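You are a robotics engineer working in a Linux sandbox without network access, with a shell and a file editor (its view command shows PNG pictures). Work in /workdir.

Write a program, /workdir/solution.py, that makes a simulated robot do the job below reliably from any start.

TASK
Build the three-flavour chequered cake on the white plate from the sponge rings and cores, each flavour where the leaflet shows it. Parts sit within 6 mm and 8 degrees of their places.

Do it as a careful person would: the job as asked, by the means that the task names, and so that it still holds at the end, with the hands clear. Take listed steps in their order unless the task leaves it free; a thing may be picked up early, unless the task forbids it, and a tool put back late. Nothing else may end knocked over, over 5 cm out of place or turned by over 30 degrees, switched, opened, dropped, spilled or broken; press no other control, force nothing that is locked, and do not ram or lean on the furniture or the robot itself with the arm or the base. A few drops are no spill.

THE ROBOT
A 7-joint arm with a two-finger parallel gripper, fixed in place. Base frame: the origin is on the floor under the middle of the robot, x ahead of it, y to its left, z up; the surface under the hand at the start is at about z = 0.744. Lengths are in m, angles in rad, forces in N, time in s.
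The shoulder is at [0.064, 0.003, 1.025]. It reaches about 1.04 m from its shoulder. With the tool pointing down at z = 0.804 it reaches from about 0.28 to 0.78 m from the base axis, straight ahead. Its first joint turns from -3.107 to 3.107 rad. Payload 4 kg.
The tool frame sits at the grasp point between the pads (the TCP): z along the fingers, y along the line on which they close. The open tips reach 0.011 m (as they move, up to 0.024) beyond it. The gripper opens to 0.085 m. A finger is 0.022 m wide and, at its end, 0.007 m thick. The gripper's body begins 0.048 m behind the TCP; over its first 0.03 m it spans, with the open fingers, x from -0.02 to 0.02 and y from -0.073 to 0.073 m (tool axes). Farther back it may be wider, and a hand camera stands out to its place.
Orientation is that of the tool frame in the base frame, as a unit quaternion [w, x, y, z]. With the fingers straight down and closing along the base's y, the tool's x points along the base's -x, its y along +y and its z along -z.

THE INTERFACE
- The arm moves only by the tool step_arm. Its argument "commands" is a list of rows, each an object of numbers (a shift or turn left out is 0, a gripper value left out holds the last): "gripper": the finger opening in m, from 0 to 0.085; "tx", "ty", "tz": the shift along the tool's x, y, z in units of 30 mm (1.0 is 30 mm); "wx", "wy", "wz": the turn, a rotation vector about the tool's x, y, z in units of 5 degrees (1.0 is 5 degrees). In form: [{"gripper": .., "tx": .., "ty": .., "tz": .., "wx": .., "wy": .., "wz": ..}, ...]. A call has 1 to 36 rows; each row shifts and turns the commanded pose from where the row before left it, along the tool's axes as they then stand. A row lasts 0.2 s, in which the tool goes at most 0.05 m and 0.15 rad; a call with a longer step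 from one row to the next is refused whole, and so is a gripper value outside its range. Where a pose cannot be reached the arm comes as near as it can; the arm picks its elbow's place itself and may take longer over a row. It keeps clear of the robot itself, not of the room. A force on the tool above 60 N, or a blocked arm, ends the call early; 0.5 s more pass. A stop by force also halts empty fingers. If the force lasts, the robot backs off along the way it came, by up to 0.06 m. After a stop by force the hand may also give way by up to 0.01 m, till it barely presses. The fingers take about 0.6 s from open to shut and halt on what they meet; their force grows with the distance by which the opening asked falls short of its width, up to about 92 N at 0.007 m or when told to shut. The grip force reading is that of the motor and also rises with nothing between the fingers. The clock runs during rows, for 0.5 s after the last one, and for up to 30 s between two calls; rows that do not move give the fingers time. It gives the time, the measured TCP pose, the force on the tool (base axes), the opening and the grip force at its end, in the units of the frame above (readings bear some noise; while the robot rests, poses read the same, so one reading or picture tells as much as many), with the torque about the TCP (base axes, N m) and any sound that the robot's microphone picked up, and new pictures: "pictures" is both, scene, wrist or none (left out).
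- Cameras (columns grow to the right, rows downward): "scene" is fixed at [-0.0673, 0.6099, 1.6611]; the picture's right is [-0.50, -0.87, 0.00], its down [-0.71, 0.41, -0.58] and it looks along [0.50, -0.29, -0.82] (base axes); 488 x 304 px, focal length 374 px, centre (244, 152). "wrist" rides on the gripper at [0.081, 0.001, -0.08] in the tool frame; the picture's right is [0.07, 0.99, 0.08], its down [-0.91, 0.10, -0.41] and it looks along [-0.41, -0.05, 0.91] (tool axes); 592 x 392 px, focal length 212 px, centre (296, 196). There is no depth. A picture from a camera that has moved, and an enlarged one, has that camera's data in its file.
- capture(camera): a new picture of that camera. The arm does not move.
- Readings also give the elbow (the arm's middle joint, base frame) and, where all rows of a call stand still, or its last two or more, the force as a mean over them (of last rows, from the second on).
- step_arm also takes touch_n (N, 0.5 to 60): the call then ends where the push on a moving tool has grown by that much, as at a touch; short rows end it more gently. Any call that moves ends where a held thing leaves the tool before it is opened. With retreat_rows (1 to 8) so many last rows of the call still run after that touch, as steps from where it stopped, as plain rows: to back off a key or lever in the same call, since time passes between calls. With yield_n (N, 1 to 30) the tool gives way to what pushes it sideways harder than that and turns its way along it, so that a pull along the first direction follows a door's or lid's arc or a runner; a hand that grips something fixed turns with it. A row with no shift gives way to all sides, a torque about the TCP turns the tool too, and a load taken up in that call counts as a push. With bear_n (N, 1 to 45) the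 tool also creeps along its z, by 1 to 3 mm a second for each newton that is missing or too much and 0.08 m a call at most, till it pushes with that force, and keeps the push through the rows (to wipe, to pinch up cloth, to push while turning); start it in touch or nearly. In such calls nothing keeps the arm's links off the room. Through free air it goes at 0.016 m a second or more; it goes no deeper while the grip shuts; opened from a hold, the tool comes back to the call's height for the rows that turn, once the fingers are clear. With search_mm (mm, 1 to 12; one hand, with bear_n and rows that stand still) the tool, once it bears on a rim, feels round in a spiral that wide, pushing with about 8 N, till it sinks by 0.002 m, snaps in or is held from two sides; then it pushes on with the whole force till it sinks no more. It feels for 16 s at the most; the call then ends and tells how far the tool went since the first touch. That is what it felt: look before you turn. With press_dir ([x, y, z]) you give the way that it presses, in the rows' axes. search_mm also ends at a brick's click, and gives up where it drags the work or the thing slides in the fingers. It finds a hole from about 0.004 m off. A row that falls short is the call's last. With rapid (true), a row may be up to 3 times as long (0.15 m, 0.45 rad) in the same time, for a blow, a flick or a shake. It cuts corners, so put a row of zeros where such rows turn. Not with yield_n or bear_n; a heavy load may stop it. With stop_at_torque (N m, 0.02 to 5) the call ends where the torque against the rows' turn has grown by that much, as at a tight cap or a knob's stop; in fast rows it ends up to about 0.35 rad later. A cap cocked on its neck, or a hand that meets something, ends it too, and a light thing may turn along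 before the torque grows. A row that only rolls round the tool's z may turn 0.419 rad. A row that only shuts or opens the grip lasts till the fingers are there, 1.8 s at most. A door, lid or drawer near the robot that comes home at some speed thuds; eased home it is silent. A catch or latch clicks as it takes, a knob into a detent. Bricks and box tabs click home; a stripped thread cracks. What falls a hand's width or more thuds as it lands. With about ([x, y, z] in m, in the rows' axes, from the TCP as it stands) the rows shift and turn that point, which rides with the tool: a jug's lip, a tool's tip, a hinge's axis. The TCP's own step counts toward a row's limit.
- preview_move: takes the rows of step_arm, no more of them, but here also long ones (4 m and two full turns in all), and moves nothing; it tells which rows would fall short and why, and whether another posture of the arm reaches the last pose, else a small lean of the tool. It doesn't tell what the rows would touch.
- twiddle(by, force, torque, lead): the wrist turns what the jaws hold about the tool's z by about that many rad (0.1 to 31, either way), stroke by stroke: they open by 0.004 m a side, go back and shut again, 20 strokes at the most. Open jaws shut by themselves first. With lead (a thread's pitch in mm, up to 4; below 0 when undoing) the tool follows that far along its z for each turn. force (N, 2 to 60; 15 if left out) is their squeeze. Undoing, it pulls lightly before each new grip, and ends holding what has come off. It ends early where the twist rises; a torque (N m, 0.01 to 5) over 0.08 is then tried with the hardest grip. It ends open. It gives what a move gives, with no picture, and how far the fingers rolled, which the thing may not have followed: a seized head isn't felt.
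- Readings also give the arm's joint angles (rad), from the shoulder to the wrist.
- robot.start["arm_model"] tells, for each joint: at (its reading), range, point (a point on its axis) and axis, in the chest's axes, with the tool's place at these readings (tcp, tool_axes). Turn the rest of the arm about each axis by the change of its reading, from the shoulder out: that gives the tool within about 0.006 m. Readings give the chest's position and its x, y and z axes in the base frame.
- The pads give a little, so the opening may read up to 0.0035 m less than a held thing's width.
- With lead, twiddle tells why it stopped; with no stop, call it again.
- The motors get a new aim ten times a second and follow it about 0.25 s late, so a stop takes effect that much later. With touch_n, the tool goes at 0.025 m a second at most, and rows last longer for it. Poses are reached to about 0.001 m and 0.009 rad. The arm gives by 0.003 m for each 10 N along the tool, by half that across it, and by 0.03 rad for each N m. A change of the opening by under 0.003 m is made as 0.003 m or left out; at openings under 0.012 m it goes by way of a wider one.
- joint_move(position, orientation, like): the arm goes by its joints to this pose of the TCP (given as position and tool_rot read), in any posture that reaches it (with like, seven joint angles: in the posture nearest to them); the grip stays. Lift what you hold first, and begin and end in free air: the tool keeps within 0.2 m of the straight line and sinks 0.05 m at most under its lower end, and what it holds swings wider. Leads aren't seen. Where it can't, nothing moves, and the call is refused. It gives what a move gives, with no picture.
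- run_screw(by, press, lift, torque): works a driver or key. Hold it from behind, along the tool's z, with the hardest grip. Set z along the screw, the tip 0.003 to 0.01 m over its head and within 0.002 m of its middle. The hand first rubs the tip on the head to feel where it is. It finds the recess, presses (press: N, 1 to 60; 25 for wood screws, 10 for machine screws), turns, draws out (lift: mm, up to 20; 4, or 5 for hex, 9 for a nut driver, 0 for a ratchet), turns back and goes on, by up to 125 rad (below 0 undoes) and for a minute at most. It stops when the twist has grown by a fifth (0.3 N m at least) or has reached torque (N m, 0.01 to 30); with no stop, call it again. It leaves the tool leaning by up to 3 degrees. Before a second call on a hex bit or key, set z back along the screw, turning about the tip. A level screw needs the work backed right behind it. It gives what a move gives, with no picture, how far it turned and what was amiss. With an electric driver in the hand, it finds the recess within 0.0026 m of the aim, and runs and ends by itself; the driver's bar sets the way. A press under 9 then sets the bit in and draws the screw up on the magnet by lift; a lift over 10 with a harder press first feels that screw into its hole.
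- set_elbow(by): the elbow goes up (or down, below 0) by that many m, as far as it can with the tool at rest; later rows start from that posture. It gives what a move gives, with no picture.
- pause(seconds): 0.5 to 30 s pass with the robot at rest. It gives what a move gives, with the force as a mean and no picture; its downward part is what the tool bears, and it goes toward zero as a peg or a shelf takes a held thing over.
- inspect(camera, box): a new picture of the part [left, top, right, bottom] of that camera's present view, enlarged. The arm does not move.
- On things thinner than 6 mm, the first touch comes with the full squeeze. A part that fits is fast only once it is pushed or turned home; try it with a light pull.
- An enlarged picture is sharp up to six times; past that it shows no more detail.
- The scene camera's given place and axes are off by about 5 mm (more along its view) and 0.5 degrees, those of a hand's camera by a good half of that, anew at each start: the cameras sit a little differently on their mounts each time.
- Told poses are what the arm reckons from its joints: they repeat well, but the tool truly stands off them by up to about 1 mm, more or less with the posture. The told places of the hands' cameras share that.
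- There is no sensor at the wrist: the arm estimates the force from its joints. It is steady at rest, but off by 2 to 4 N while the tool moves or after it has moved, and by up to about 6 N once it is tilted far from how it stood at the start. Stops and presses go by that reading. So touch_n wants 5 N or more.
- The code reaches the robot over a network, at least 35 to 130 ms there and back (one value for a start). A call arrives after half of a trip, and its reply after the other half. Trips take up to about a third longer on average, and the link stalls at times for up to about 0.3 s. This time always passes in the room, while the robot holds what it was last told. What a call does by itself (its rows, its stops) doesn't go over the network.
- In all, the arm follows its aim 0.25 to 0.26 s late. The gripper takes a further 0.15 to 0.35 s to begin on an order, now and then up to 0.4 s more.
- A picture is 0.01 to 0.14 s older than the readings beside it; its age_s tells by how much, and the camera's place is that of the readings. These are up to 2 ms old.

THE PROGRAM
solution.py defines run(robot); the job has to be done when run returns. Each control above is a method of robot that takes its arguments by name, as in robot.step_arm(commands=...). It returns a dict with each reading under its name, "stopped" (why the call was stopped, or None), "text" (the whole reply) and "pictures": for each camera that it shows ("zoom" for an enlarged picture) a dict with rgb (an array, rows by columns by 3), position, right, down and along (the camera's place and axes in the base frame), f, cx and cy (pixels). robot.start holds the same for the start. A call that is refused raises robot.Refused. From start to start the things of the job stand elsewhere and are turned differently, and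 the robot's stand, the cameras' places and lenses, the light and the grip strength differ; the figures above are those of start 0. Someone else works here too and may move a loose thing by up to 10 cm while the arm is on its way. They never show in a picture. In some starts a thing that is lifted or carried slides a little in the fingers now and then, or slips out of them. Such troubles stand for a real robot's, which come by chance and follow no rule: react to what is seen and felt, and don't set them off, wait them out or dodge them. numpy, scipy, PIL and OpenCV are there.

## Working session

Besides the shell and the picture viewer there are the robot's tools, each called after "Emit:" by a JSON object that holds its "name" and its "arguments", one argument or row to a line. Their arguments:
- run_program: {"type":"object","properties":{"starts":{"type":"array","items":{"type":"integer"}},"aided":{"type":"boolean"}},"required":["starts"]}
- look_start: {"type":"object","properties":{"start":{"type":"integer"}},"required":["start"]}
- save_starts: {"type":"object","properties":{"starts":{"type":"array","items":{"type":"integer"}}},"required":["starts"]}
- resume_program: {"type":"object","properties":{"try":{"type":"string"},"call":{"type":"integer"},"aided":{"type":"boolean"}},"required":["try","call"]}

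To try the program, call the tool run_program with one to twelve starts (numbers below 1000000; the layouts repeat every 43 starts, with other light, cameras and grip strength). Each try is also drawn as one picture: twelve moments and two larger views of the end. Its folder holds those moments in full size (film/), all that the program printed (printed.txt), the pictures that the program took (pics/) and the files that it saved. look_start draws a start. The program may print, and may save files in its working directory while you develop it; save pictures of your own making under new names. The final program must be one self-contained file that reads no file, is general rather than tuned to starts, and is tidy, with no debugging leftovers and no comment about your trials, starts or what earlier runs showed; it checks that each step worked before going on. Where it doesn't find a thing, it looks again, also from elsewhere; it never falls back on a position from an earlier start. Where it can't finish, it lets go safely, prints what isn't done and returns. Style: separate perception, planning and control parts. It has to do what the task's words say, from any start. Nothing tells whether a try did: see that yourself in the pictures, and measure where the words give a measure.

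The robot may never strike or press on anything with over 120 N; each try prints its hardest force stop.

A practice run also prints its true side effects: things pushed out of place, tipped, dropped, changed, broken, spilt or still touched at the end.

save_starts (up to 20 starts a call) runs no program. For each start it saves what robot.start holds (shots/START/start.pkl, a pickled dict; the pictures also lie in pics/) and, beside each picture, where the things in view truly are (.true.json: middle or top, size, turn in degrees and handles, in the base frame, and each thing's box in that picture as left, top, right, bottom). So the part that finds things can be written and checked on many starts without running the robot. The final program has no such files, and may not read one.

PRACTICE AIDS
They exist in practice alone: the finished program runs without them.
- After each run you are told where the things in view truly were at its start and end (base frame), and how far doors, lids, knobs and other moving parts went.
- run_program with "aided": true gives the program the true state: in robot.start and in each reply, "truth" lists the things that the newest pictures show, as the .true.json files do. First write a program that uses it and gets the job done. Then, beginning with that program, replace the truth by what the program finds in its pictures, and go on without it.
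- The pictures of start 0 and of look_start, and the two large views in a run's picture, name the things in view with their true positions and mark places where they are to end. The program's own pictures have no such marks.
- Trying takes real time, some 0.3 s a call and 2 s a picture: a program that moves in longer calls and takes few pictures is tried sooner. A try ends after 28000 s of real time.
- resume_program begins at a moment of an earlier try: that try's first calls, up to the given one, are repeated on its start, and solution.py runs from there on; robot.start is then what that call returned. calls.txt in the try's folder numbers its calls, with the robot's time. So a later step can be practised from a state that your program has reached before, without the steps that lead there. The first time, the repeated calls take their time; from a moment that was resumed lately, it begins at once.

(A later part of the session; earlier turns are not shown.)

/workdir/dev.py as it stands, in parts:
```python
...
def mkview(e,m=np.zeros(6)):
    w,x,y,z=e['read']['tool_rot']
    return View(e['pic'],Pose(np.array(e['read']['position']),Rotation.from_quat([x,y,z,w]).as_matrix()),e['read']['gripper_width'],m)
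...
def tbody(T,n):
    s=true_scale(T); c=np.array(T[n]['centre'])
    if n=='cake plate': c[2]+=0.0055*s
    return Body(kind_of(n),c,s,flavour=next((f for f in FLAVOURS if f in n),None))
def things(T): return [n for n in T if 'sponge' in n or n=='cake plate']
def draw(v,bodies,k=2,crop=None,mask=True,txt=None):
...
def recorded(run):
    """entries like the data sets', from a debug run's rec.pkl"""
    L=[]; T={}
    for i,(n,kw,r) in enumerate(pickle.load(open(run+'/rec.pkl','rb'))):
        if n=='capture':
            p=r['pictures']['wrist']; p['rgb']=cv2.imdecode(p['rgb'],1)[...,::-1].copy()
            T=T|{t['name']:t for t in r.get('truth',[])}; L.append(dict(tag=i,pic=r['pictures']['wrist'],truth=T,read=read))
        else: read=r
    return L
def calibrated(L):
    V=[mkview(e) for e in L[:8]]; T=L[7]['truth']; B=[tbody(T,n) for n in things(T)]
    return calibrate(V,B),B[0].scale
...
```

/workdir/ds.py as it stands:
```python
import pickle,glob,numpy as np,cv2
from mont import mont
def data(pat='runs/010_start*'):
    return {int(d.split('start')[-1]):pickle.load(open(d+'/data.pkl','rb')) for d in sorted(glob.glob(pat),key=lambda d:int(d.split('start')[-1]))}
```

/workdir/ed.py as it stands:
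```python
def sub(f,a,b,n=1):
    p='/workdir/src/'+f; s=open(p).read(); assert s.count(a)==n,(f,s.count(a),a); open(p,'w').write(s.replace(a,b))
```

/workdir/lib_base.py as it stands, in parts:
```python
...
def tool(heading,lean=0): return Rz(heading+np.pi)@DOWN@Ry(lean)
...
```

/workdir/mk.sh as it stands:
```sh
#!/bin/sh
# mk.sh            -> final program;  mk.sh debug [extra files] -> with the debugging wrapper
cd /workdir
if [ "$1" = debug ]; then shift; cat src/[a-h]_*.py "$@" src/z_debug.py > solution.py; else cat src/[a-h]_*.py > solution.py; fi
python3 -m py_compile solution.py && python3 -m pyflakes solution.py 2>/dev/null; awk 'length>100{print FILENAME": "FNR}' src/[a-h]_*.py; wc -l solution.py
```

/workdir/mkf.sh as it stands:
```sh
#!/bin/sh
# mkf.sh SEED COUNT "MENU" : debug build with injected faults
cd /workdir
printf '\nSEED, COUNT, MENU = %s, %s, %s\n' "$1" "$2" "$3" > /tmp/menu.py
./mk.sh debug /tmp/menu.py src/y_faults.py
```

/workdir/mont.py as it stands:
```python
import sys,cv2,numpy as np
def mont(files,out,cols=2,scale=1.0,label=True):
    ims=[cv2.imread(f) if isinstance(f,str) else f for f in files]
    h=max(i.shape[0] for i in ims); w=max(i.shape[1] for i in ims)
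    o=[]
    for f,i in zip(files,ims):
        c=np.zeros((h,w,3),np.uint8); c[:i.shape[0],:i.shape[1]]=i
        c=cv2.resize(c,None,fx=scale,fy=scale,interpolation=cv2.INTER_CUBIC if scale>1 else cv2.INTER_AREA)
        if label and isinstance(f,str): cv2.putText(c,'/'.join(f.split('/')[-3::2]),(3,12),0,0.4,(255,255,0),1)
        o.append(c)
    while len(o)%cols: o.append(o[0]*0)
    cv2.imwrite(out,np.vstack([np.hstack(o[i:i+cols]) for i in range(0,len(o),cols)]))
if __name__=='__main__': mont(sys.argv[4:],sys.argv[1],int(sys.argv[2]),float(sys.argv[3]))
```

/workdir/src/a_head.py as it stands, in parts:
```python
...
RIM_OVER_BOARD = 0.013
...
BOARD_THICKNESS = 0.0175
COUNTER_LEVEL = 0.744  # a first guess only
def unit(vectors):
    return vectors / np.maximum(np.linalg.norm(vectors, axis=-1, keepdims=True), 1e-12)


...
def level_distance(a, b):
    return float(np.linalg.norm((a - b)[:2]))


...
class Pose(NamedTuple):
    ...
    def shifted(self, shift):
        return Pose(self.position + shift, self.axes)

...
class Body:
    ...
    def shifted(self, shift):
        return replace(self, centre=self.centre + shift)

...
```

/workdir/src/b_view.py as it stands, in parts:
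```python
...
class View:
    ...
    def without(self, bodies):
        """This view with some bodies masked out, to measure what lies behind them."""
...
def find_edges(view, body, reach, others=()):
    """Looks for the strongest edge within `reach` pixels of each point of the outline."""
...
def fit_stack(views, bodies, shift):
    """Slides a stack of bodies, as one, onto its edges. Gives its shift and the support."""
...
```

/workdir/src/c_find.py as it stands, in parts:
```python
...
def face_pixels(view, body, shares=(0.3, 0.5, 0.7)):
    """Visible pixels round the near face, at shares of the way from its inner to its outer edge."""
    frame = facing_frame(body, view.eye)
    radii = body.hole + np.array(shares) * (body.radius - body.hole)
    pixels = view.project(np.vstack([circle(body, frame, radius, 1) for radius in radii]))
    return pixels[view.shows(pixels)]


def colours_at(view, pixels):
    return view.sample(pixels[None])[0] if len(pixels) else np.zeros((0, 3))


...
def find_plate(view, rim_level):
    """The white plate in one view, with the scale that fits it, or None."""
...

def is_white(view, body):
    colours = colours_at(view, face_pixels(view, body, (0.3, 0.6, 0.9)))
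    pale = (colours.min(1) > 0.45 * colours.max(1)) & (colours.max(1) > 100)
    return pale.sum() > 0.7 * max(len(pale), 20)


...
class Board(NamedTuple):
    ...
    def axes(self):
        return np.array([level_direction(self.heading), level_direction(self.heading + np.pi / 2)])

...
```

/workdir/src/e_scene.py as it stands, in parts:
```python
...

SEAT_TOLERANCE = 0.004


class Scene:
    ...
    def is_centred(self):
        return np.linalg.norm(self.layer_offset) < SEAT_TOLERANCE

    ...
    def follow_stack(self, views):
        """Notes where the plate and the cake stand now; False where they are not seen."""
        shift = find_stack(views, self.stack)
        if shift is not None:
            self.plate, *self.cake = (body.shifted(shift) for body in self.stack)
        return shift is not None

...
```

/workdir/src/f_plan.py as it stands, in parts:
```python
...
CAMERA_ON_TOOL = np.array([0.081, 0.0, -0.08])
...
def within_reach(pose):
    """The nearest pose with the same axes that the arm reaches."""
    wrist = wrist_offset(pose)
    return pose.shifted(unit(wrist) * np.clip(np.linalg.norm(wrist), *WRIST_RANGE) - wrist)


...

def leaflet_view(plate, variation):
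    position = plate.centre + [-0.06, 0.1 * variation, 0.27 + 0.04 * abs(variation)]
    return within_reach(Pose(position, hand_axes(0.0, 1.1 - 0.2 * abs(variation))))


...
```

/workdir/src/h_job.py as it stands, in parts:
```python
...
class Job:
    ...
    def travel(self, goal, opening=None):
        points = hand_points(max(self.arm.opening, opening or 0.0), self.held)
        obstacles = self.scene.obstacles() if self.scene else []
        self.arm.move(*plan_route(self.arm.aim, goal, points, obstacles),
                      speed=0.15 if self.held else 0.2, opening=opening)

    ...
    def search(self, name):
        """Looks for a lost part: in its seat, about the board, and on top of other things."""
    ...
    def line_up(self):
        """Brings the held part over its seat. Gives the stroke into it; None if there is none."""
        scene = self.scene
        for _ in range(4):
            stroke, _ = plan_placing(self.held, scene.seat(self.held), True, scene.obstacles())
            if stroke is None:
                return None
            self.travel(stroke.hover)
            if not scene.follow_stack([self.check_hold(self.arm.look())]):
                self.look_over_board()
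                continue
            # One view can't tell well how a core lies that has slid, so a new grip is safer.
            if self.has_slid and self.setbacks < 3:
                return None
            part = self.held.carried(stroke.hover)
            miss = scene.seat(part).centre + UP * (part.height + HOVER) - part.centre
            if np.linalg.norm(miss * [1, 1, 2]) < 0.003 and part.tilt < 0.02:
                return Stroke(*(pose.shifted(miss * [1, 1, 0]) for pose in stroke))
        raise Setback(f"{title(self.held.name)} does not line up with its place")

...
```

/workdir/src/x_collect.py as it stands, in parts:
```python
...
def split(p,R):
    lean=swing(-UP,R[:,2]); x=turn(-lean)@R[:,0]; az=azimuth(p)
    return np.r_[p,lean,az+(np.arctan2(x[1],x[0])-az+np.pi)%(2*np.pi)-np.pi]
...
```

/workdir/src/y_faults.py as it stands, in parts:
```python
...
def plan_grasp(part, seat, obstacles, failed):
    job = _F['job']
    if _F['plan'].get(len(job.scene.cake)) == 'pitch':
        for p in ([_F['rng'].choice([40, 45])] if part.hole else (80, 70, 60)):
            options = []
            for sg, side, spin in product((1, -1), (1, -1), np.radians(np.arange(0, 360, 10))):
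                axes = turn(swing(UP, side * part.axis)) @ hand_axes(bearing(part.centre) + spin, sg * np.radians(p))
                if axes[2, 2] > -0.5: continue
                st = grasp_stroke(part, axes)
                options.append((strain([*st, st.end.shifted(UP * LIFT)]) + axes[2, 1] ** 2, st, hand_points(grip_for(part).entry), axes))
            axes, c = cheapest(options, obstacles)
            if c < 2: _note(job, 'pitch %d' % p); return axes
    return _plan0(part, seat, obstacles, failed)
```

Emit:
{"name": "run_program", "arguments": {
  "starts": [48,50,57,59,70],
  "aided": true
}}

```text
start 48: the program ran to its end; ended at 302 s after 159 calls; force stops 0; side effects: cake cherry outer was dropped, not set down; picture: runs/021_start48/film.png
truly, at the start (base frame, m): cake plate middle [0.637, -0.088, 0.758], turned -97.0 degrees; large cherry sponge ring middle [0.509, 0.278, 0.759], turned -154.0 degrees; small lemon sponge ring middle [0.508, -0.294, 0.763], turned 36.0 degrees; cocoa sponge core middle [0.439, -0.045, 0.755], turned -143.0 degrees; large lemon sponge ring middle [0.714, 0.081, 0.763], turned 171.0 degrees; small cocoa sponge ring middle [0.528, -0.464, 0.757], turned -21.0 degrees; cherry sponge core middle [0.482, -0.162, 0.763], turned 55.0 degrees; large cocoa sponge ring middle [0.672, -0.273, 0.763], turned 179.0 degrees; small cherry sponge ring middle [0.53, 0.08, 0.763], turned -102.0 degrees; lemon sponge core middle [0.445, -0.372, 0.763], turned -54.0 degrees; olive work board middle [0.602, -0.081, 0.742], turned -95.0 degrees
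truly, at the end (base frame, m): cake plate middle [0.637, -0.088, 0.758], turned -97.0 degrees; large cherry sponge ring middle [0.616, -0.086, 0.776], turned 156.0 degrees; small lemon sponge ring middle [0.508, -0.294, 0.763], turned 36.0 degrees; cocoa sponge core middle [0.439, -0.045, 0.755], turned -143.0 degrees; large lemon sponge ring middle [0.714, 0.081, 0.763], turned 171.0 degrees; small cocoa sponge ring middle [0.528, -0.464, 0.757], turned -21.0 degrees; cherry sponge core middle [0.482, -0.162, 0.763], turned 55.0 degrees; large cocoa sponge ring middle [0.672, -0.273, 0.763], turned 179.0 degrees; small cherry sponge ring middle [0.53, 0.08, 0.763], turned -102.0 degrees; lemon sponge core middle [0.445, -0.372, 0.763], turned -54.0 degrees; olive work board middle [0.602, -0.081, 0.742], turned -95.0 degrees
                                                                                                                                                                                                                                                                                                                                                                                                                                                                                                                                                                                                                                                                                                                                                                                                                                                                                                                                                                                                                                                                                                                                                                                                                                                                                                                                                                                                                                                                                                                                                                                                                      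                                                                                                                                                                                                                                                                                                                                                                                                                       
SUM 302s cpu 27 real 243 #0 pitch 40 | la t10 p40 | !133 the cherry large ring is not in the fingers | !142 the cherry large ring is not where it was | !162 the plate is not to be seen | !180 the plate is not to be seen | !206 the plate is not to be seen | !223 the plate is not to be seen | !241 the plate is not to be seen | !258 the plate is not to be seen | !280 the plate is not to be seen | !297 the plate is not to be seen | Not done: the cake lacks the cherry larg ch,le,co,le,co,ch,co,ch,le | TRUE xy<=391.5 z<=10.2 tilt<=25

start 50: the program ran to its end; ended at 587 s after 327 calls; force stops 0; side effects: none; picture: runs/021_start50/film.png
truly, at the start (base frame, m): cake plate middle [0.681, 0.077, 0.771], turned -98.0 degrees; large lemon sponge ring middle [0.697, 0.395, 0.776], turned 81.0 degrees; small cocoa sponge ring middle [0.588, 0.225, 0.776], turned 8.0 degrees; cherry sponge core middle [0.479, 0.022, 0.769], turned 48.0 degrees; large cocoa sponge ring middle [0.661, -0.123, 0.776], turned 170.0 degrees; small cherry sponge ring middle [0.501, -0.26, 0.776], turned -48.0 degrees; lemon sponge core middle [0.68, -0.338, 0.759], turned -73.0 degrees; large cherry sponge ring middle [0.74, 0.246, 0.776], turned -148.0 degrees; small lemon sponge ring middle [0.512, -0.102, 0.776], turned 138.0 degrees; cocoa sponge core middle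 [0.531, 0.139, 0.776], turned -67.0 degrees; olive work board middle [0.644, 0.058, 0.755], turned -98.0 degrees
truly, at the end (base frame, m): cake plate middle [0.681, 0.077, 0.771], turned -98.0 degrees; large lemon sponge ring middle [0.68, 0.074, 0.785], turned 58.0 degrees; large cocoa sponge ring middle [0.68, 0.079, 0.811], turned -170.0 degrees; large cherry sponge ring middle [0.684, 0.078, 0.836], turned -160.0 degrees; small lemon sponge ring middle [0.685, 0.078, 0.836], turned 128.0 degrees; cocoa sponge core middle [0.686, 0.079, 0.836], turned -73.0 degrees; olive work board middle [0.644, 0.058, 0.755], turned -98.0 degrees
                                                                                                                                                                                                                                                                                                                                                                                                                                                                                                                                                                                                                                                                                                                                                                                                                                                                                                                                                                                                                                                                                                                                                                                                                                                                                                                                                                                                                                                                                                                                                                                                                                                                                                                                                                                                                  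                                                                                                                                                                                                                                 
SUM 587s cpu 60 real 562 #0 pitch 45 | la t0 p45 | !162 the lemon large ring does not line up with its place | !167 the lemon large ring is not in the fingers | !175 the lemon large ring is not where it was | #1 push [-0. -7.] | #2 pitch 60 | co t35 p60 | !291 the cherry core needs another grip | #3 offset [-5.  1.] | !358 the cocoa large ring does not sit in its place | #4 pitch 40 | sm t0 p40 | #6 pitch 40 | la t0 p40 | #7 pitch 45 | sm t0 p45 | The cake is built. le,co,ch,co,ch,le,ch,le,co | TRUE xy<=5.4 z<=0.9 tilt<=0

start 57: the program ran to its end; ended at 514 s after 293 calls; force stops 0; side effects: none; picture: runs/021_start57/film.png
truly, at the start (base frame, m): cake plate middle [0.685, 0.132, 0.77], turned -84.0 degrees; large lemon sponge ring middle [0.708, -0.083, 0.776], turned 165.0 degrees; small cherry sponge ring middle [0.517, 0.253, 0.776], turned -41.0 degrees; cocoa sponge core middle [0.542, -0.072, 0.776], turned -82.0 degrees; large cherry sponge ring middle [0.601, 0.492, 0.776], turned 142.0 degrees; small cocoa sponge ring middle [0.814, -0.226, 0.771], turned 99.0 degrees; lemon sponge core middle [0.553, 0.173, 0.776], turned 117.0 degrees; large cocoa sponge ring middle [0.706, 0.324, 0.776], turned -91.0 degrees; small lemon sponge ring middle [0.504, -0.166, 0.776], turned 71.0 degrees; cherry sponge core middle [0.709, -0.21, 0.776], turned 154.0 degrees
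truly, at the end (base frame, m): cake plate middle [0.685, 0.132, 0.77], turned -84.0 degrees; large lemon sponge ring middle [0.685, 0.128, 0.785], turned -174.0 degrees; large cherry sponge ring middle [0.684, 0.135, 0.81], turned 114.0 degrees; large cocoa sponge ring middle [0.686, 0.129, 0.835], turned -106.0 degrees; small lemon sponge ring middle [0.686, 0.13, 0.835], turned 103.0 degrees; cherry sponge core middle [0.686, 0.13, 0.835], turned -176.0 degrees; olive work board middle [0.651, 0.119, 0.754], turned -90.0 degrees
                                                                                                                                                                                                                                                                                                                                                                                                                                                                                                                                                                                                                                                                                                                                                                                                                                                                                                                                                                                                                                                                                                                                                                                                                                                                                                                                                                                                                                                                                                                                                                                                                                                                                                                                                                                                                                                                                                                                   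                                                                                                                                                                                                                                                                                                                                                      
SUM 514s cpu 37 real 492 #0 offset [ 0. -5.] | #1 push [-0. -9.] | #3 pitch 45 | la t0 p45 | sm t18 p35 | #4 push [-0.  7.] | #6 offset [-4.  1.] | !369 the cocoa large ring does not sit in its place | #7 push [ 5. -9.] | The cake is built. le,ch,co,ch,co,le,co,le,ch | TRUE xy<=5.1 z<=0.4 tilt<=0

start 59: the simulator could not run this start; take another

start 70: the program ran to its end; ended at 493 s after 289 calls; force stops 0; side effects: none; picture: runs/021_start70/film.png
truly, at the start (base frame, m): cake plate middle [0.66, 0.054, 0.763], turned -103.0 degrees; large cocoa sponge ring middle [0.572, 0.418, 0.768], turned -135.0 degrees; small cherry sponge ring middle [0.612, -0.292, 0.768], turned -52.0 degrees; lemon sponge core middle [0.794, -0.279, 0.76], turned 19.0 degrees; large cherry sponge ring middle [0.69, -0.147, 0.768], turned 99.0 degrees; small lemon sponge ring middle [0.5, -0.127, 0.768], turned -12.0 degrees; cocoa sponge core middle [0.49, 0.003, 0.768], turned 130.0 degrees; large lemon sponge ring middle [0.67, 0.268, 0.768], turned 96.0 degrees; small cocoa sponge ring middle [0.525, 0.275, 0.768], turned 122.0 degrees; cherry sponge core middle [0.553, -0.22, 0.768], turned -38.0 degrees; olive work board middle [0.609, 0.064, 0.748], turned -87.0 degrees
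truly, at the end (base frame, m): cake plate middle [0.66, 0.054, 0.763], turned -103.0 degrees; large cocoa sponge ring middle [0.663, 0.053, 0.776], turned -169.0 degrees; large cherry sponge ring middle [0.66, 0.054, 0.799], turned 117.0 degrees; large lemon sponge ring middle [0.659, 0.054, 0.823], turned 78.0 degrees; small cocoa sponge ring middle [0.66, 0.054, 0.823], turned 96.0 degrees; cherry sponge core middle [0.659, 0.054, 0.822], turned -6.0 degrees; olive work board middle [0.609, 0.064, 0.748], turned -87.0 degrees
                                                                                                                                                                                                                                                                                                                                                                                                                                                                                                                                                                                                                                                                                                                                                                                                                                                                                                                                                                                                                                                                                                                                                                                                                                                                                                                                                                                                                                                                                                                                                                                                                                                                                                                                                                                                                                                                                                                                      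                                                                                                                                                                                                                                                                                
SUM 493s cpu 51 real 459 #0 offset [ 5. -1.] | #1 pitch 45 | sm t0 p45 | #2 pitch 80 | co t44 p80 | !179 the lemon core needs another grip | #3 pitch 45 | la t0 p45 | #4 push [-4.  4.] | #6 offset [-1. -5.] | !388 the lemon large ring does not sit in its place | #7 pitch 40 | sm t0 p40 | The cake is built. co,ch,le,ch,le,co,le,co,ch | TRUE xy<=3.2 z<=0.8 tilt<=0
```

```bash
cd /workdir && python3 - <<'EOF'
import re,glob,numpy as np
A=[];B=[]
for f in glob.glob('runs/018_start*/printed.txt'):
    for l in open(f):
        m=re.search(r'find_at_seat.*large.*seat \[(.*?)\]',l)
        if m: A.append(np.hypot(*[float(x) for x in m[1].split()][:2]))
        m=re.search(r'layer off \[(.*?)\]',l)
        if m: B.append(np.hypot(*[float(x) for x in m[1].split()][:2]))
print(np.sort(A).round(1)); print(np.sort(B).round(1)[-15:])
EOF
grep -A75 'FAULT pitch' runs/021_start48/printed.txt | grep -E 'check_hold |!!|find_stack|put|FAULT' | grep -v '^> check' | cut -c1-150|head -20;  grep -A90 'FAULT pitch 45' runs/021_start50/printed.txt | grep -E 'check_hold |!!|find_stack|put|FAULT|at_seat' | grep -v '^> check' | cut -c1-150 | head -40; grep -h -A32 -E 'plan_grasp.*large.*pitch (1[5-9]|[2-4][0-9])' runs/01[5689]*/printed.txt runs/02*/printed.txt | grep -E 'plan_grasp|< check_hold|!!' | sed -e 's/.*plan_grasp.*sup/G/' -e 's/.*check_hold.*tilt/  /' | tr '\n' ' ' | sed 's/G /\nG /g; s/in hand//g' | cut -c1-220
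```

```text
[0.1 0.1 0.1 0.2 0.2 0.2 0.2 0.3 0.3 0.4 0.4 0.4 0.5 0.6 0.6 0.6 0.7 0.7
 0.7 0.8 0.8 0.8 0.9 0.9 0.9 1.  1.  1.1 1.1 1.3]
[1.  1.1 1.1 1.1 1.1 1.1 1.2 1.2 1.3 1.3 1.5 1.5 1.6 1.7 2.1]
FAULT pitch 40
< check_hold 0.0s large cherry sponge ring err [ 0.4 -0.3  0.8] sup 0.88 tilt 10/10 in hand [-5.8  0.1  9.7]
< check_hold 0.0s large cherry sponge ring err [-0.6  0.   0.8] sup 0.90 tilt 0/0 in hand [-5.7 -0.1  9.7]
< find_stack 0.1s None
< check_hold 0.0s large cherry sponge ring err [-0.1 -0.2 -0.2] sup 0.87 tilt 20/20 in hand [-5.8 -0.  10.5]
< check_hold 0.0s large cherry sponge ring err [0.2 0.  0.4] sup 0.90 tilt 20/20 in hand [-5.9  0.1 10. ]
< check_hold 0.0s large cherry sponge ring err [ 0.  -0.1  0.5] sup 0.87 tilt 20/20 in hand [-5.9  0.2 10.2]
< find_stack 0.0s [ 0.2 -0.1  0. ]
< check_hold 0.0s large cherry sponge ring err [-0.1 -0.8  0.6] sup 0.90 tilt 0/1 in hand [-6.1 -0.1  9.8]
< find_stack 0.2s None
< check_hold 0.0s large cherry sponge ring err [-0.1 -0.4  0.8] sup 0.86 tilt 20/21 in hand [-6.1  0.2 10.4]
< check_hold 0.0s large cherry sponge ring err [-0.2 -0.9  0.6] sup 0.89 tilt 20/21 in hand [-6.2  0.4 10. ]
< check_hold 0.0s large cherry sponge ring err [-0.1 -0.1 -0.1] sup 0.87 tilt 20/21 in hand [-6.1  0.1 10.5]
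< find_stack 0.0s [ 0.1 -0.1  0. ]
< check_hold 0.0s large cherry sponge ring err [-0.8 -0.6  0.3] sup 0.90 tilt 2/3 in hand [-8.1 -0.1 10.8]
< find_stack 0.2s None
FAULT pitch 45
< check_hold 0.0s large lemon sponge ring err [-0.3  0.2 -0. ] sup 0.91 tilt 0/0 in hand [-7.7 -0.2 11.6]
< check_hold 0.0s large lemon sponge ring err [-0.6  0.2  0.3] sup 0.92 tilt 0/0 in hand [-7.8 -0.6 11.5]
< find_stack 0.2s None
< check_hold 0.0s large lemon sponge ring err [-0.   0.4  0. ] sup 0.91 tilt 25/25 in hand [-8.3  0.  11.7]
< check_hold 0.0s large lemon sponge ring err [-0.4  0.2  0.7] sup 0.91 tilt 25/25 in hand [-8.2 -0.1 11.4]
< check_hold 0.0s large lemon sponge ring err [-0.2  0.5  0.4] sup 0.89 tilt 25/25 in hand [-8.1 -0.1 11.7]
< find_stack 0.0s [-0.   0.1  0. ]
< check_hold 0.0s large lemon sponge ring err [-0.3  0.4  0.3] sup 0.92 tilt 0/0 in hand [-8.1 -0.  11.2]
< find_stack 0.2s None
< check_hold 0.0s large lemon sponge ring err [-0.6  0.7 -0. ] sup 0.93 tilt 25/25 in hand [-8.7 -0.2 11.9]
< check_hold 0.0s large lemon sponge ring err [-0.2 -0.3  0.8] sup 0.90 tilt 25/25 in hand [-8.2  0.1 11.4]
< check_hold 0.0s large lemon sponge ring err [-0.4  0.4  0.6] sup 0.87 tilt 25/25 in hand [-8.1  0.3 11.7]
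< find_stack 0.0s [-0.   0.1  0. ]
< check_hold 0.0s large lemon sponge ring err [0.1 0.2 0.6] sup 0.91 tilt 0/0 in hand [-8.1 -0.1 11.6]
< find_stack 0.2s None
< check_hold 0.0s large lemon sponge ring err [-0.3  0.6 -0.1] sup 0.91 tilt 25/25 in hand [-8.3 -0.1 12.1]
< check_hold 0.0s large lemon sponge ring err [-0.7 -0.3  0.4] sup 0.92 tilt 25/25 in hand [-8.8 -0.2 11.6]
< check_hold 0.0s large lemon sponge ring err [ 0.  -0.3  0.5] sup 0.87 tilt 25/25 in hand [-8.4  0.1 12.1]
< find_stack 0.0s [-0.1 -0.1  0. ]
FAULT pitch 45
< check_hold 0.0s small lemon sponge ring err [0.4 0.8 0.7] sup 0.92 tilt 0/0 in hand [-11.9  -0.4  21.2]
< check_hold 0.0s small lemon sponge ring err [-0.6  0.2  0.3] sup 0.95 tilt 0/0 in hand [-12.2  -0.1  21. ]
< find_stack 0.0s [ 0.2  0.  -0. ]
> put []
< find_stack 0.1s [0.4 0.6 0. ]
< find_at_seat 1.4s small lemon sponge ring err [-0.1  0.4  0.1] sup 0.81 tilt 0/0 off seat [ 0.5  0.1 -0.2]
< check_hold 0.0s cocoa sponge core err [-0.6 -0.5 -1.4] sup 0.82 tilt 0/0 in hand [ 0.5  0.1 26.5]
< check_hold 0.0s cocoa sponge core err [-0.1  0.2 -0.5] sup 0.82 tilt 0/0 in hand [ 0.5  0.1 26.5]
< find_stack 0.0s [ 1.1 -0.3 -0. ]
> put []
< find_stack 0.1s [ 0.1  0.7 -0. ]
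< find_at_seat 1.7s cocoa sponge core err [-1.6  1.1  2.6] sup 0.70 tilt 0/0 off seat [0.2 1.3 2.5]

G 0.90 tilt 0/0 lean 15 twist 0 pitch 15    0/0  [-1.1 -0.1 15.1]    0/0  [-1.3  0.  14.8] 
G 0.87 tilt 10/10 lean 40 twist 14 pitch 40    10/10  [-5.8  0.1  9.7]    0/0  [-5.7 -0.1  9.7]    20/20  [-5.8 -0.  10.5]    20/20  [-5.9  0.1 10. ]    20/20  [-5.9  0.2 10.2] 
G 0.86 tilt 0/0 lean 45 twist -0 pitch 45    0/0  [-7.7 -0.2 11.6]    0/0  [-7.8 -0.6 11.5]    25/25  [-8.3  0.  11.7]    25/25  [-8.2 -0.1 11.4]    25/25  [-8.1 -0.1 11.7] 
G 0.87 tilt 0/0 lean 40 twist 0 pitch 40    0/0  [-6.2  0.1 12.2]    0/0  [-6.5  0.2 12.1] 
G 0.89 tilt 0/0 lean 45 twist -0 pitch 45    0/2  [-8.   1.1 11.1]    0/2  [-7.9  1.7 10.6] 
G 0.88 tilt 0/0 lean 45 twist 0 pitch 45    1/1  [-10.4   0.   16.9]    0/0  [-10.    0.3  17.3] 
```

```bash
cd /workdir && grep -B4 -m1 'find_stack.*None' runs/021_start48/printed.txt | grep pic; grep -B4 -m1 'find_stack.*None' runs/021_start50/printed.txt | grep pic; grep -B3 -m1 '^!! the plate is not' runs/021_start48/printed.txt | grep pic; cat > t30.py <<'EOF'
from dev import *
import re
IM=[]
for d,pat in (('runs/021_start48','find_stack.*None'),('runs/021_start50','find_stack.*None'),('runs/021_start48','!! the plate is not'),('runs/018_start15','find_stack')):
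    txt=open(d+'/printed.txt').read(); tag=int(re.findall(r'pic (\d+)',txt[:re.search(pat,txt).start()])[-1])
    L=recorded(d); mo,s=calibrated(L); e=next(e for e in L if e['tag']==tag); v=mkview(e,mo); T=e['truth']; p=tbody(T,'cake plate')
    H=[b for b in (tbody(T,n) for n in things(T)) if np.linalg.norm(b.centre-v.tool.position)<0.032]; v=v.without(H)
    sh,sup=fit_stack([v],[p],np.zeros(3)); print(sh*1e3,sup,is_white(v,p),len(face_pixels(v,p,(.3,.6,.9))),find_edges(v,p,3).extent)
    IM.append(draw(v,[p.shifted(sh)],1))
mont(IM,'v/a.png',2)
EOF
python3 t30.py
```

```text
   pic 36
   pic 36
   pic 76
[0. 0. 0.] 0.0 True 106 0.0
[0. 0. 0.] 0.0 True 104 0.0
[ 0.07158414 -0.83860583  0.00000193] 0.8929529305664502 False 180 60.0
[ 0.09394498 -0.42683998  0.00002367] 0.686710631514545 True 94 32.0
```

View /workdir/v/a.png

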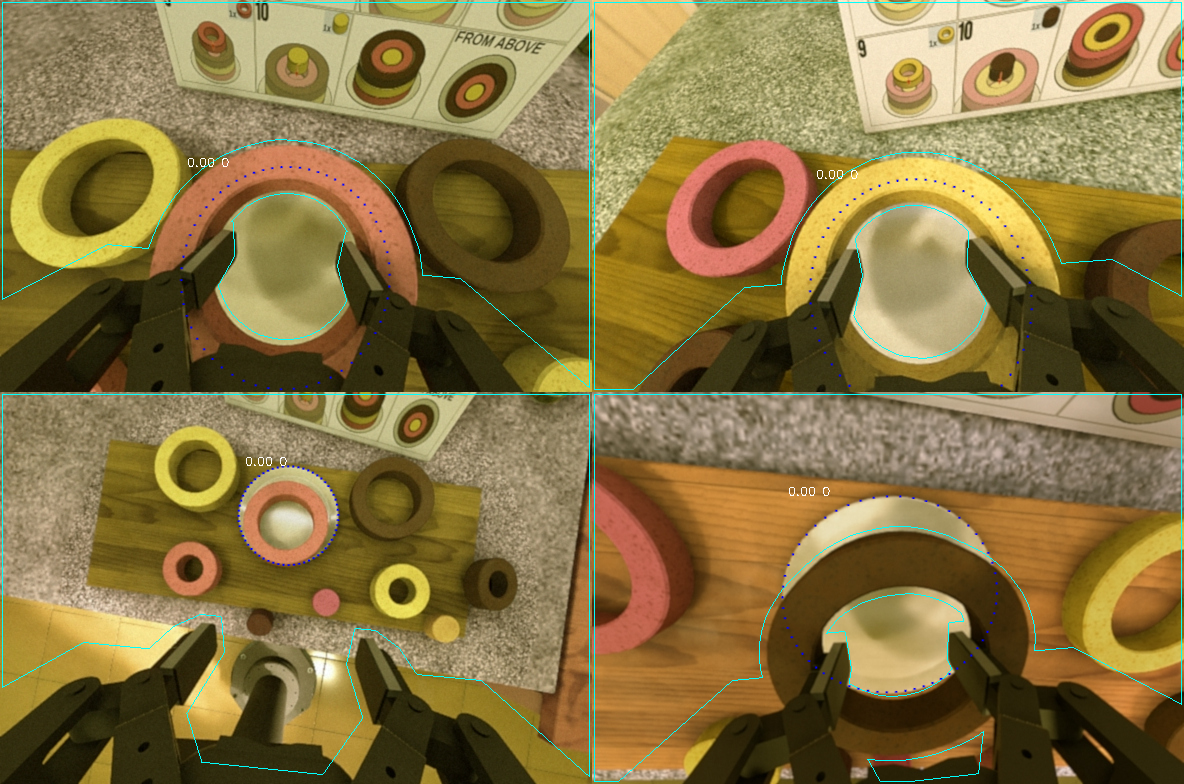

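```bash
cd /workdir && python3 - <<'EOF'
from ed import sub
sub('c_find.py','''def is_white(view, body):
    colours = colours_at(view, face_pixels(view, body, (0.3, 0.6, 0.9)))
    pale = (colours.min(1) > 0.45 * colours.max(1)) & (colours.max(1) > 100)
    return pale.sum() > 0.7 * max(len(pale), 20)
''','''def is_white(view, plate):
    """Goes by the rim, which stays in sight when something lies on the plate."""
    colours = colours_at(view, face_pixels(view, plate, (0.85, 0.9, 0.95)))
    pale = (colours.min(1) > 0.45 * colours.max(1)) & (colours.max(1) > 100)
    return pale.sum() > 0.5 * max(len(pale), 20)
''')
sub('f_plan.py','''def leaflet_view(plate, variation):
''','''def lookout(hover, held):
    """The pose over a seat, drawn back where the held part would hide the seat from the camera."""
    ahead = unit(hover.axes[:, 0] * [1, 1, 0])
    sight = hover.axes @ (CAMERA_ON_TOOL - held.centre)
    return hover.shifted(-0.06 * ahead * max(0.0, 0.7 - sight @ ahead / sight[2]))


def leaflet_view(plate, variation):
''')
sub('h_job.py','''            self.travel(stroke.hover)
            if not scene.follow_stack(''','''            self.travel(within_reach(lookout(stroke.hover, self.held)))
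            if not scene.follow_stack(''')
sub('e_scene.py','''SEAT_TOLERANCE = 0.004
''','''SEAT_TOLERANCE = 0.004
LAYER_TOLERANCE = 0.003  # tighter, as the play of the inner parts adds to it
''')
sub('e_scene.py','''np.linalg.norm(self.layer_offset) < SEAT_TOLERANCE''','''np.linalg.norm(self.layer_offset) < LAYER_TOLERANCE''')
sub('y_faults.py','''choice([40, 45])''','''choice([25, 30, 35, 40, 45])''')
EOF
cat > t31.py <<'EOF'
from dev import *
import re
def wh(view,plate):
    colours = colours_at(view, face_pixels(view, plate, (0.85, 0.9, 0.95))); r=colours.min(1)/colours.max(1)
    return '%.2f r%.2f v%3d'%(((r>0.45)&(colours.max(1)>100)).mean(),np.median(r),np.median(colours.max(1)))
for d in sorted(glob.glob('runs/01[689]_start*')+glob.glob('runs/02[01]_start*')):
    if not glob.glob(d+'/rec.pkl'): continue
    L=recorded(d); v=mkview(L[0]); p=find_plate(v,COUNTER_LEVEL+BOARD_THICKNESS+RIM_OVER_BOARD); t=tbody(L[0]['truth'],'cake plate')
    txt=open(d+'/printed.txt').read(); i=txt.index('find_stack',txt.index('> deliver')); tag=int(re.findall(r'pic (\d+)',txt[:i])[-1])
    e=next(e for e in L if e['tag']==tag); w=mkview(e); T=e['truth']; w=w.without([b for b in (tbody(T,n) for n in things(T)) if np.linalg.norm(b.centre-w.tool.position)<0.032])
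    print(d[5:],p and round(level_distance(p.centre,t.centre)*1e3),p and wh(v,p),'|',wh(w,tbody(T,'cake plate')))
EOF
export OMP_NUM_THREADS=1 OPENBLAS_NUM_THREADS=1; python3 t31.py
```

```text
016_start0 4 1.00 r0.64 v243 | 0.87 r0.52 v184
016_start10 7 1.00 r0.81 v236 | 0.98 r0.62 v211
016_start12 3 1.00 r0.72 v218 | 1.00 r0.58 v190
016_start13 5 1.00 r0.76 v242 | 0.96 r0.56 v214
016_start2 4 1.00 r0.71 v239 | 0.97 r0.59 v208
016_start3 2 1.00 r0.83 v228 | 1.00 r0.67 v204
016_start4 8 1.00 r0.86 v254 | 0.83 r0.64 v248
016_start5 2 1.00 r0.99 v254 | 0.98 r0.79 v247
016_start6 2 1.00 r0.93 v254 | 0.88 r0.72 v233
016_start7 5 1.00 r0.84 v250 | 1.00 r0.64 v211
016_start8 4 1.00 r0.88 v254 | 0.98 r0.70 v223
016_start9 4 1.00 r0.83 v228 | 0.93 r0.61 v208
018_start15 1 1.00 r0.78 v241 | 0.87 r0.60 v202
018_start16 4 1.00 r0.88 v219 | 1.00 r0.73 v194
018_start17 4 1.00 r0.89 v214 | 1.00 r0.58 v203
018_start18 2 1.00 r0.83 v231 | 1.00 r0.65 v233
018_start19 2 1.00 r1.00 v254 | 1.00 r0.76 v254
018_start20 5 1.00 r0.97 v233 | 0.91 r0.80 v183
018_start21 4 1.00 r0.81 v203 | 0.81 r0.64 v175
018_start22 4 1.00 r0.87 v239 | 0.81 r0.61 v203
018_start23 4 1.00 r0.97 v254 | 0.97 r0.69 v244
018_start24 4 1.00 r0.74 v214 | 0.81 r0.58 v186
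019_start25 5 1.00 r0.92 v254 | 1.00 r0.69 v232
019_start26 3 1.00 r0.86 v254 | 1.00 r0.68 v254
019_start28 5 1.00 r0.83 v232 | 0.89 r0.64 v198
019_start29 4 1.00 r0.69 v238 | 0.78 r0.54 v177
020_start44 5 1.00 r0.72 v254 | 0.88 r0.54 v205
020_start47 5 1.00 r0.72 v249 | 0.73 r0.60 v188
020_start50 5 1.00 r0.87 v235 | 0.87 r0.71 v222
020_start54 2 1.00 r0.92 v214 | 1.00 r0.62 v249
020_start57 1 1.00 r0.96 v254 | 1.00 r0.74 v254
020_start70 4 1.00 r0.75 v221 | 0.96 r0.59 v183/workdir/t31.py:5: RuntimeWarning: Mean of empty slice.
  return '%.2f r%.2f v%3d'%(((r>0.45)&(colours.max(1)>100)).mean(),np.median(r),np.median(colours.max(1)))
numpy/_core/_methods.py:144: RuntimeWarning: invalid value encountered in scalar divide
  ret = ret.dtype.type(ret / rcount)
numpy/_core/fromnumeric.py:3860: RuntimeWarning: Mean of empty slice.
  return _methods._mean(a, axis=axis, dtype=dtype,
Traceback (most recent call last):
  File "/workdir/t31.py", line 11, in <module>
    print(d[5:],p and round(level_distance(p.centre,t.centre)*1e3),p and wh(v,p),'|',wh(w,tbody(T,'cake plate')))
                                                                                     ~~^^^^^^^^^^^^^^^^^^^^^^^^^
  File "/workdir/t31.py", line 5, in wh
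    return '%.2f r%.2f v%3d'%(((r>0.45)&(colours.max(1)>100)).mean(),np.median(r),np.median(colours.max(1)))
           ~~~~~~~~~~~~~~~~~^~~~~~~~~~~~~~~~~~~~~~~~~~~~~~~~~~~~~~~~~~~~~~~~~~~~~~~~~~~~~~~~~~~~~~~~~~~~~~~~
ValueError: cannot convert float NaN to integer
```

```bash
cd /workdir && python3 - <<'EOF'
from ed import sub
sub('c_find.py','''colours.min(1) > 0.45 * colours.max(1)''','''colours.min(1) > 0.38 * colours.max(1)''')
sub('f_plan.py','''-0.06 * ahead * max(0.0, 0.7 - sight @ ahead / sight[2]))''','''-0.07 * ahead * max(0.0, 0.65 - np.arctan2(sight @ ahead, sight[2])))''')
EOF
./mkf.sh 1 9 "[['pitch'],['pitch'],[]]"
```

```text
1883 solution.py
```

Emit:
{"name": "run_program", "arguments": {
  "starts": [48,49,51,60,65,66],
  "aided": true
}}

```text
start 48: the program ran to its end; ended at 364 s after 231 calls; force stops 0; side effects: none; picture: runs/022_start48/film.png
truly, at the start (base frame, m): cake plate middle [0.637, -0.088, 0.758], turned -97.0 degrees; large cherry sponge ring middle [0.509, 0.278, 0.759], turned -154.0 degrees; small lemon sponge ring middle [0.508, -0.294, 0.763], turned 36.0 degrees; cocoa sponge core middle [0.439, -0.045, 0.755], turned -143.0 degrees; large lemon sponge ring middle [0.714, 0.081, 0.763], turned 171.0 degrees; small cocoa sponge ring middle [0.528, -0.464, 0.757], turned -21.0 degrees; cherry sponge core middle [0.482, -0.162, 0.763], turned 55.0 degrees; large cocoa sponge ring middle [0.672, -0.273, 0.763], turned 179.0 degrees; small cherry sponge ring middle [0.53, 0.08, 0.763], turned -102.0 degrees; lemon sponge core middle [0.445, -0.372, 0.763], turned -54.0 degrees; olive work board middle [0.602, -0.081, 0.742], turned -95.0 degrees
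truly, at the end (base frame, m): cake plate middle [0.637, -0.088, 0.758], turned -97.0 degrees; large cherry sponge ring middle [0.636, -0.088, 0.773], turned 155.0 degrees; large lemon sponge ring middle [0.638, -0.088, 0.799], turned 155.0 degrees; large cocoa sponge ring middle [0.638, -0.089, 0.826], turned -166.0 degrees; small cherry sponge ring middle [0.637, -0.089, 0.826], turned -150.0 degrees; lemon sponge core middle [0.637, -0.088, 0.826], turned -24.0 degrees; olive work board middle [0.602, -0.081, 0.742], turned -95.0 degrees
                                                                                                                                                                                                                                                                                                                                                                                                                                                                                                                                                                                                                                                                                                                                                                                                                                                                                                                                                                                                                                                                                                                                                                                                                                                                                                                                                                                                                                                                                                                                                                                                                                                                                                                                                                                                                                                                                                                         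                                                                                                                                                                                                                                                                                                                                                                                          
SUM 364s cpu 29 real 356 #0 pitch 35 | la t10 p35 | #1 pitch 30 | sm t0 p30 | co t24 p10 | #3 pitch 25 | la t0 p25 | #4 pitch 45 | sm t13 p45 | #6 pitch 40 | la t0 p40 | #7 pitch 45 | sm t0 p45 | The cake is built. ch,le,co,le,co,ch,co,ch,le | TRUE xy<=1.4 z<=0.5 tilt<=0

start 49: the program ran to its end; ended at 407 s after 237 calls; force stops 0; side effects: none; picture: runs/022_start49/film.png
truly, at the start (base frame, m): cake plate middle [0.606, 0.108, 0.769], turned -76.0 degrees; large lemon sponge ring middle [0.653, -0.09, 0.774], turned 70.0 degrees; small cherry sponge ring middle [0.477, -0.016, 0.774], turned -56.0 degrees; cocoa sponge core middle [0.41, 0.12, 0.765], turned 101.0 degrees; large cherry sponge ring middle [0.535, 0.506, 0.77], turned -69.0 degrees; small cocoa sponge ring middle [0.546, -0.244, 0.774], turned 82.0 degrees; lemon sponge core middle [0.63, -0.24, 0.774], turned -127.0 degrees; large cocoa sponge ring middle [0.651, 0.302, 0.774], turned -115.0 degrees; small lemon sponge ring middle [0.435, 0.343, 0.774], turned 31.0 degrees; cherry sponge core middle [0.434, 0.198, 0.774], turned -151.0 degrees; olive work board middle [0.579, 0.114, 0.753], turned -88.0 degrees
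truly, at the end (base frame, m): cake plate middle [0.606, 0.108, 0.769], turned -76.0 degrees; large lemon sponge ring middle [0.605, 0.107, 0.783], turned 89.0 degrees; large cherry sponge ring middle [0.606, 0.108, 0.808], turned -145.0 degrees; large cocoa sponge ring middle [0.606, 0.107, 0.833], turned -131.0 degrees; small lemon sponge ring middle [0.606, 0.107, 0.833], turned 1.0 degrees; cherry sponge core middle [0.607, 0.107, 0.833], turned -169.0 degrees; olive work board middle [0.579, 0.114, 0.753], turned -88.0 degrees
                                                                                                                                                                                                                                                                                                                                                                                                                                                                                                                                                                                                                                                                                                                                                                                                                                                                                                                                                                                                                                                                                                                                                                                                                                                                                                                                                                                                                                                                                                                                                                                                                                                                                                                                                                                                                                                                                                                                  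                                                                                                                                                                                                                                                                                                                                                                                  
SUM 407s cpu 46 real 416 #0 pitch 45 | la t0 p45 | #1 pitch 45 | sm t0 p45 | co t28 p10 | #3 pitch 25 | la t12 p25 | #4 pitch 30 | sm t0 p30 | #6 pitch 30 | la t0 p30 | #7 pitch 30 | sm t0 p30 | The cake is built. le,ch,co,ch,co,le,co,le,ch | TRUE xy<=2.2 z<=0.9 tilt<=0

start 51: the program ran to its end; ended at 406 s after 257 calls; force stops 0; side effects: none; picture: runs/022_start51/film.png
truly, at the start (base frame, m): cake plate middle [0.731, -0.064, 0.759], turned -85.0 degrees; large cocoa sponge ring middle [0.704, -0.231, 0.765], turned -16.0 degrees; small cherry sponge ring middle [0.526, -0.18, 0.765], turned 133.0 degrees; lemon sponge core middle [0.76, -0.412, 0.765], turned 110.0 degrees; large cherry sponge ring middle [0.601, 0.312, 0.763], turned 37.0 degrees; small lemon sponge ring middle [0.532, -0.333, 0.765], turned -37.0 degrees; cocoa sponge core middle [0.54, -0.042, 0.765], turned 60.0 degrees; large lemon sponge ring middle [0.771, 0.123, 0.765], turned -100.0 degrees; small cocoa sponge ring middle [0.595, 0.108, 0.765], turned -119.0 degrees; cherry sponge core middle [0.558, 0.015, 0.765], turned -26.0 degrees; olive work board middle [0.674, -0.048, 0.744], turned -100.0 degrees
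truly, at the end (base frame, m): cake plate middle [0.731, -0.064, 0.759], turned -85.0 degrees; large cocoa sponge ring middle [0.73, -0.063, 0.774], turned -3.0 degrees; large cherry sponge ring middle [0.731, -0.064, 0.798], turned -48.0 degrees; large lemon sponge ring middle [0.73, -0.064, 0.823], turned -65.0 degrees; small cocoa sponge ring middle [0.731, -0.064, 0.823], turned -135.0 degrees; cherry sponge core middle [0.731, -0.065, 0.823], turned -31.0 degrees; olive work board middle [0.674, -0.048, 0.744], turned -100.0 degrees
                                                                                                                                                                                                                                                                                                                                                                                                                                                                                                                                                                                                                                                                                                                                                                                                                                                                                                                                                                                                                                                                                                                                                                                                                                                                                                                                                                                                                                                                                                                                                                                                                                                                                                                                                                                                                                                                                                                            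                                                                                                                                                                                                                                                                                     
SUM 406s cpu 29 real 390 #0 pitch 45 | la t0 p45 | #1 pitch 25 | sm t0 p25 | co t0 p20 | #3 pitch 30 | la t13 p30 | #4 pitch 25 | sm t0 p25 | !213 the lemon small ring is not in the fingers | #6 pitch 35 | la t0 p35 | !298 the lemon large ring is not in the fingers | #7 pitch 30 | sm t0 p30 | The cake is built. co,ch,le,ch,le,co,le,co,ch | TRUE xy<=1.4 z<=0.6 tilt<=0

start 60: the program ran to its end; ended at 381 s after 231 calls; force stops 0; side effects: none; picture: runs/022_start60/film.png
truly, at the start (base frame, m): cake plate middle [0.731, -0.082, 0.775], turned -87.0 degrees; large lemon sponge ring middle [0.805, 0.153, 0.78], turned -108.0 degrees; small cherry sponge ring middle [0.608, 0.087, 0.78], turned -60.0 degrees; cocoa sponge core middle [0.573, -0.068, 0.78], turned -122.0 degrees; large cherry sponge ring middle [0.72, -0.283, 0.78], turned -141.0 degrees; small cocoa sponge ring middle [0.546, -0.189, 0.78], turned -171.0 degrees; lemon sponge core middle [0.596, -0.01, 0.78], turned 79.0 degrees; large cocoa sponge ring middle [0.586, 0.248, 0.78], turned -88.0 degrees; small lemon sponge ring middle [0.482, -0.341, 0.78], turned 55.0 degrees; cherry sponge core middle [0.698, -0.444, 0.78], turned -175.0 degrees; olive work board middle [0.676, -0.065, 0.759], turned -99.0 degrees
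truly, at the end (base frame, m): cake plate middle [0.731, -0.082, 0.775], turned -87.0 degrees; large lemon sponge ring middle [0.731, -0.082, 0.789], turned -127.0 degrees; large cherry sponge ring middle [0.73, -0.082, 0.814], turned -125.0 degrees; large cocoa sponge ring middle [0.73, -0.08, 0.839], turned -119.0 degrees; small lemon sponge ring middle [0.731, -0.081, 0.839], turned 86.0 degrees; cherry sponge core middle [0.731, -0.082, 0.839], turned -147.0 degrees; olive work board middle [0.676, -0.065, 0.759], turned -99.0 degrees
                                                                                                                                                                                                                                                                                                                                                                                                                                                                                                                                                                                                                                                                                                                                                                                                                                                                                                                                                                                                                                                                                                                                                                                                                                                                                                                                                                                                                                                                                                                                                                                                                                                                                                                                                                                                                                                                                                                           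                                                                                                                                                                                                                                                                                                                                                                                           
SUM 381s cpu 47 real 393 #0 pitch 45 | la t0 p45 | #1 pitch 35 | sm t0 p35 | #3 pitch 45 | la t0 p45 | #4 pitch 35 | sm t0 p35 | #6 pitch 35 | la t0 p35 | #7 pitch 35 | sm t0 p35 | co t0 p15 | The cake is built. le,ch,co,ch,co,le,co,le,ch | TRUE xy<=2.2 z<=0.5 tilt<=0

start 65: the program ran to its end; ended at 381 s after 244 calls; force stops 0; side effects: none; picture: runs/022_start65/film.png
truly, at the start (base frame, m): cake plate middle [0.678, 0.135, 0.763], turned -73.0 degrees; large cocoa sponge ring middle [0.726, -0.036, 0.769], turned 123.0 degrees; small lemon sponge ring middle [0.546, -0.06, 0.769], turned 178.0 degrees; cherry sponge core middle [0.522, 0.102, 0.769], turned 74.0 degrees; large lemon sponge ring middle [0.71, 0.36, 0.769], turned -10.0 degrees; small cherry sponge ring middle [0.483, 0.313, 0.769], turned 111.0 degrees; cocoa sponge core middle [0.56, 0.36, 0.769], turned 63.0 degrees; large cherry sponge ring middle [0.505, 0.486, 0.768], turned -144.0 degrees; small cocoa sponge ring middle [0.604, -0.246, 0.769], turned -38.0 degrees; lemon sponge core middle [0.8, -0.204, 0.769], turned 53.0 degrees
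truly, at the end (base frame, m): cake plate middle [0.678, 0.135, 0.763], turned -73.0 degrees; large cocoa sponge ring middle [0.678, 0.135, 0.778], turned 88.0 degrees; large lemon sponge ring middle [0.679, 0.136, 0.802], turned -27.0 degrees; large cherry sponge ring middle [0.677, 0.134, 0.827], turned -178.0 degrees; small cocoa sponge ring middle [0.677, 0.135, 0.827], turned -1.0 degrees; lemon sponge core middle [0.677, 0.135, 0.827], turned 77.0 degrees; olive work board middle [0.633, 0.118, 0.748], turned -85.0 degrees
                                                                                                                                                                                                                                                                                                                                                                                                                                                                                                                                                                                                                                                                                                                                                                                                                                                                                                                                                                                                                                                                                                                                                                                                                                                                                                                                                                                                                                                                                                                                                                                                                                                                                                                                                                                                                                                                                                                                     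                                                                                                                                                                                                                                                                                                                               
SUM 381s cpu 28 real 371 #0 pitch 40 | la t0 p40 | !76 the cocoa large ring is not in the fingers | #1 pitch 30 | sm t0 p30 | #3 pitch 45 | la t0 p45 | #4 pitch 45 | sm t0 p45 | #6 pitch 25 | la t14 p25 | #7 pitch 45 | sm t0 p45 | co t0 p15 | The cake is built. co,le,ch,le,ch,co,ch,co,le | TRUE xy<=2.2 z<=0.6 tilt<=0

start 66: the program ran to its end; ended at 411 s after 259 calls; force stops 0; side effects: none; picture: runs/022_start66/film.png
truly, at the start (base frame, m): cake plate middle [0.702, 0.027, 0.773], turned -112.0 degrees; large lemon sponge ring middle [0.716, -0.135, 0.778], turned 124.0 degrees; small cherry sponge ring middle [0.534, 0.171, 0.778], turned 57.0 degrees; cocoa sponge core middle [0.524, -0.126, 0.778], turned 75.0 degrees; large cherry sponge ring middle [0.731, 0.403, 0.778], turned -80.0 degrees; small cocoa sponge ring middle [0.595, -0.296, 0.778], turned 77.0 degrees; lemon sponge core middle [0.558, 0.014, 0.778], turned 34.0 degrees; large cocoa sponge ring middle [0.736, 0.24, 0.778], turned -97.0 degrees; small lemon sponge ring middle [0.483, -0.234, 0.776], turned -103.0 degrees; cherry sponge core middle [0.555, 0.089, 0.778], turned 39.0 degrees; olive work board middle [0.67, 0.043, 0.758], turned -96.0 degrees
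truly, at the end (base frame, m): cake plate middle [0.702, 0.027, 0.773], turned -112.0 degrees; large lemon sponge ring middle [0.702, 0.027, 0.787], turned 139.0 degrees; large cherry sponge ring middle [0.701, 0.028, 0.81], turned -108.0 degrees; large cocoa sponge ring middle [0.702, 0.027, 0.834], turned -115.0 degrees; small lemon sponge ring middle [0.702, 0.028, 0.834], turned 178.0 degrees; cherry sponge core middle [0.702, 0.027, 0.834], turned 31.0 degrees; olive work board middle [0.67, 0.043, 0.758], turned -96.0 degrees
                                                                                                                                                                                                                                                                                                                                                                                                                                                                                                                                                                                                                                                                                                                                                                                                                                                                                                                                                                                                                                                                                                                                                                                                                                                                                                                                                                                                                                                                                                                                                                                                                                                                                                                                                                                                                                                                                                                                  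                                                                                                                                                                                                                                                                               
SUM 411s cpu 30 real 385 #0 pitch 40 | la t0 p40 | #1 pitch 30 | sm t0 p30 | !107 the cherry small ring is not in the fingers | !114 the cherry small ring is not where it was | sm t18 p0 | #3 pitch 35 | la t0 p35 | #4 pitch 30 | sm t0 p30 | #6 pitch 40 | la t0 p40 | #7 pitch 40 | sm t23 p40 | The cake is built. le,ch,co,ch,co,le,co,le,ch | TRUE xy<=2.2 z<=0.3 tilt<=0
```

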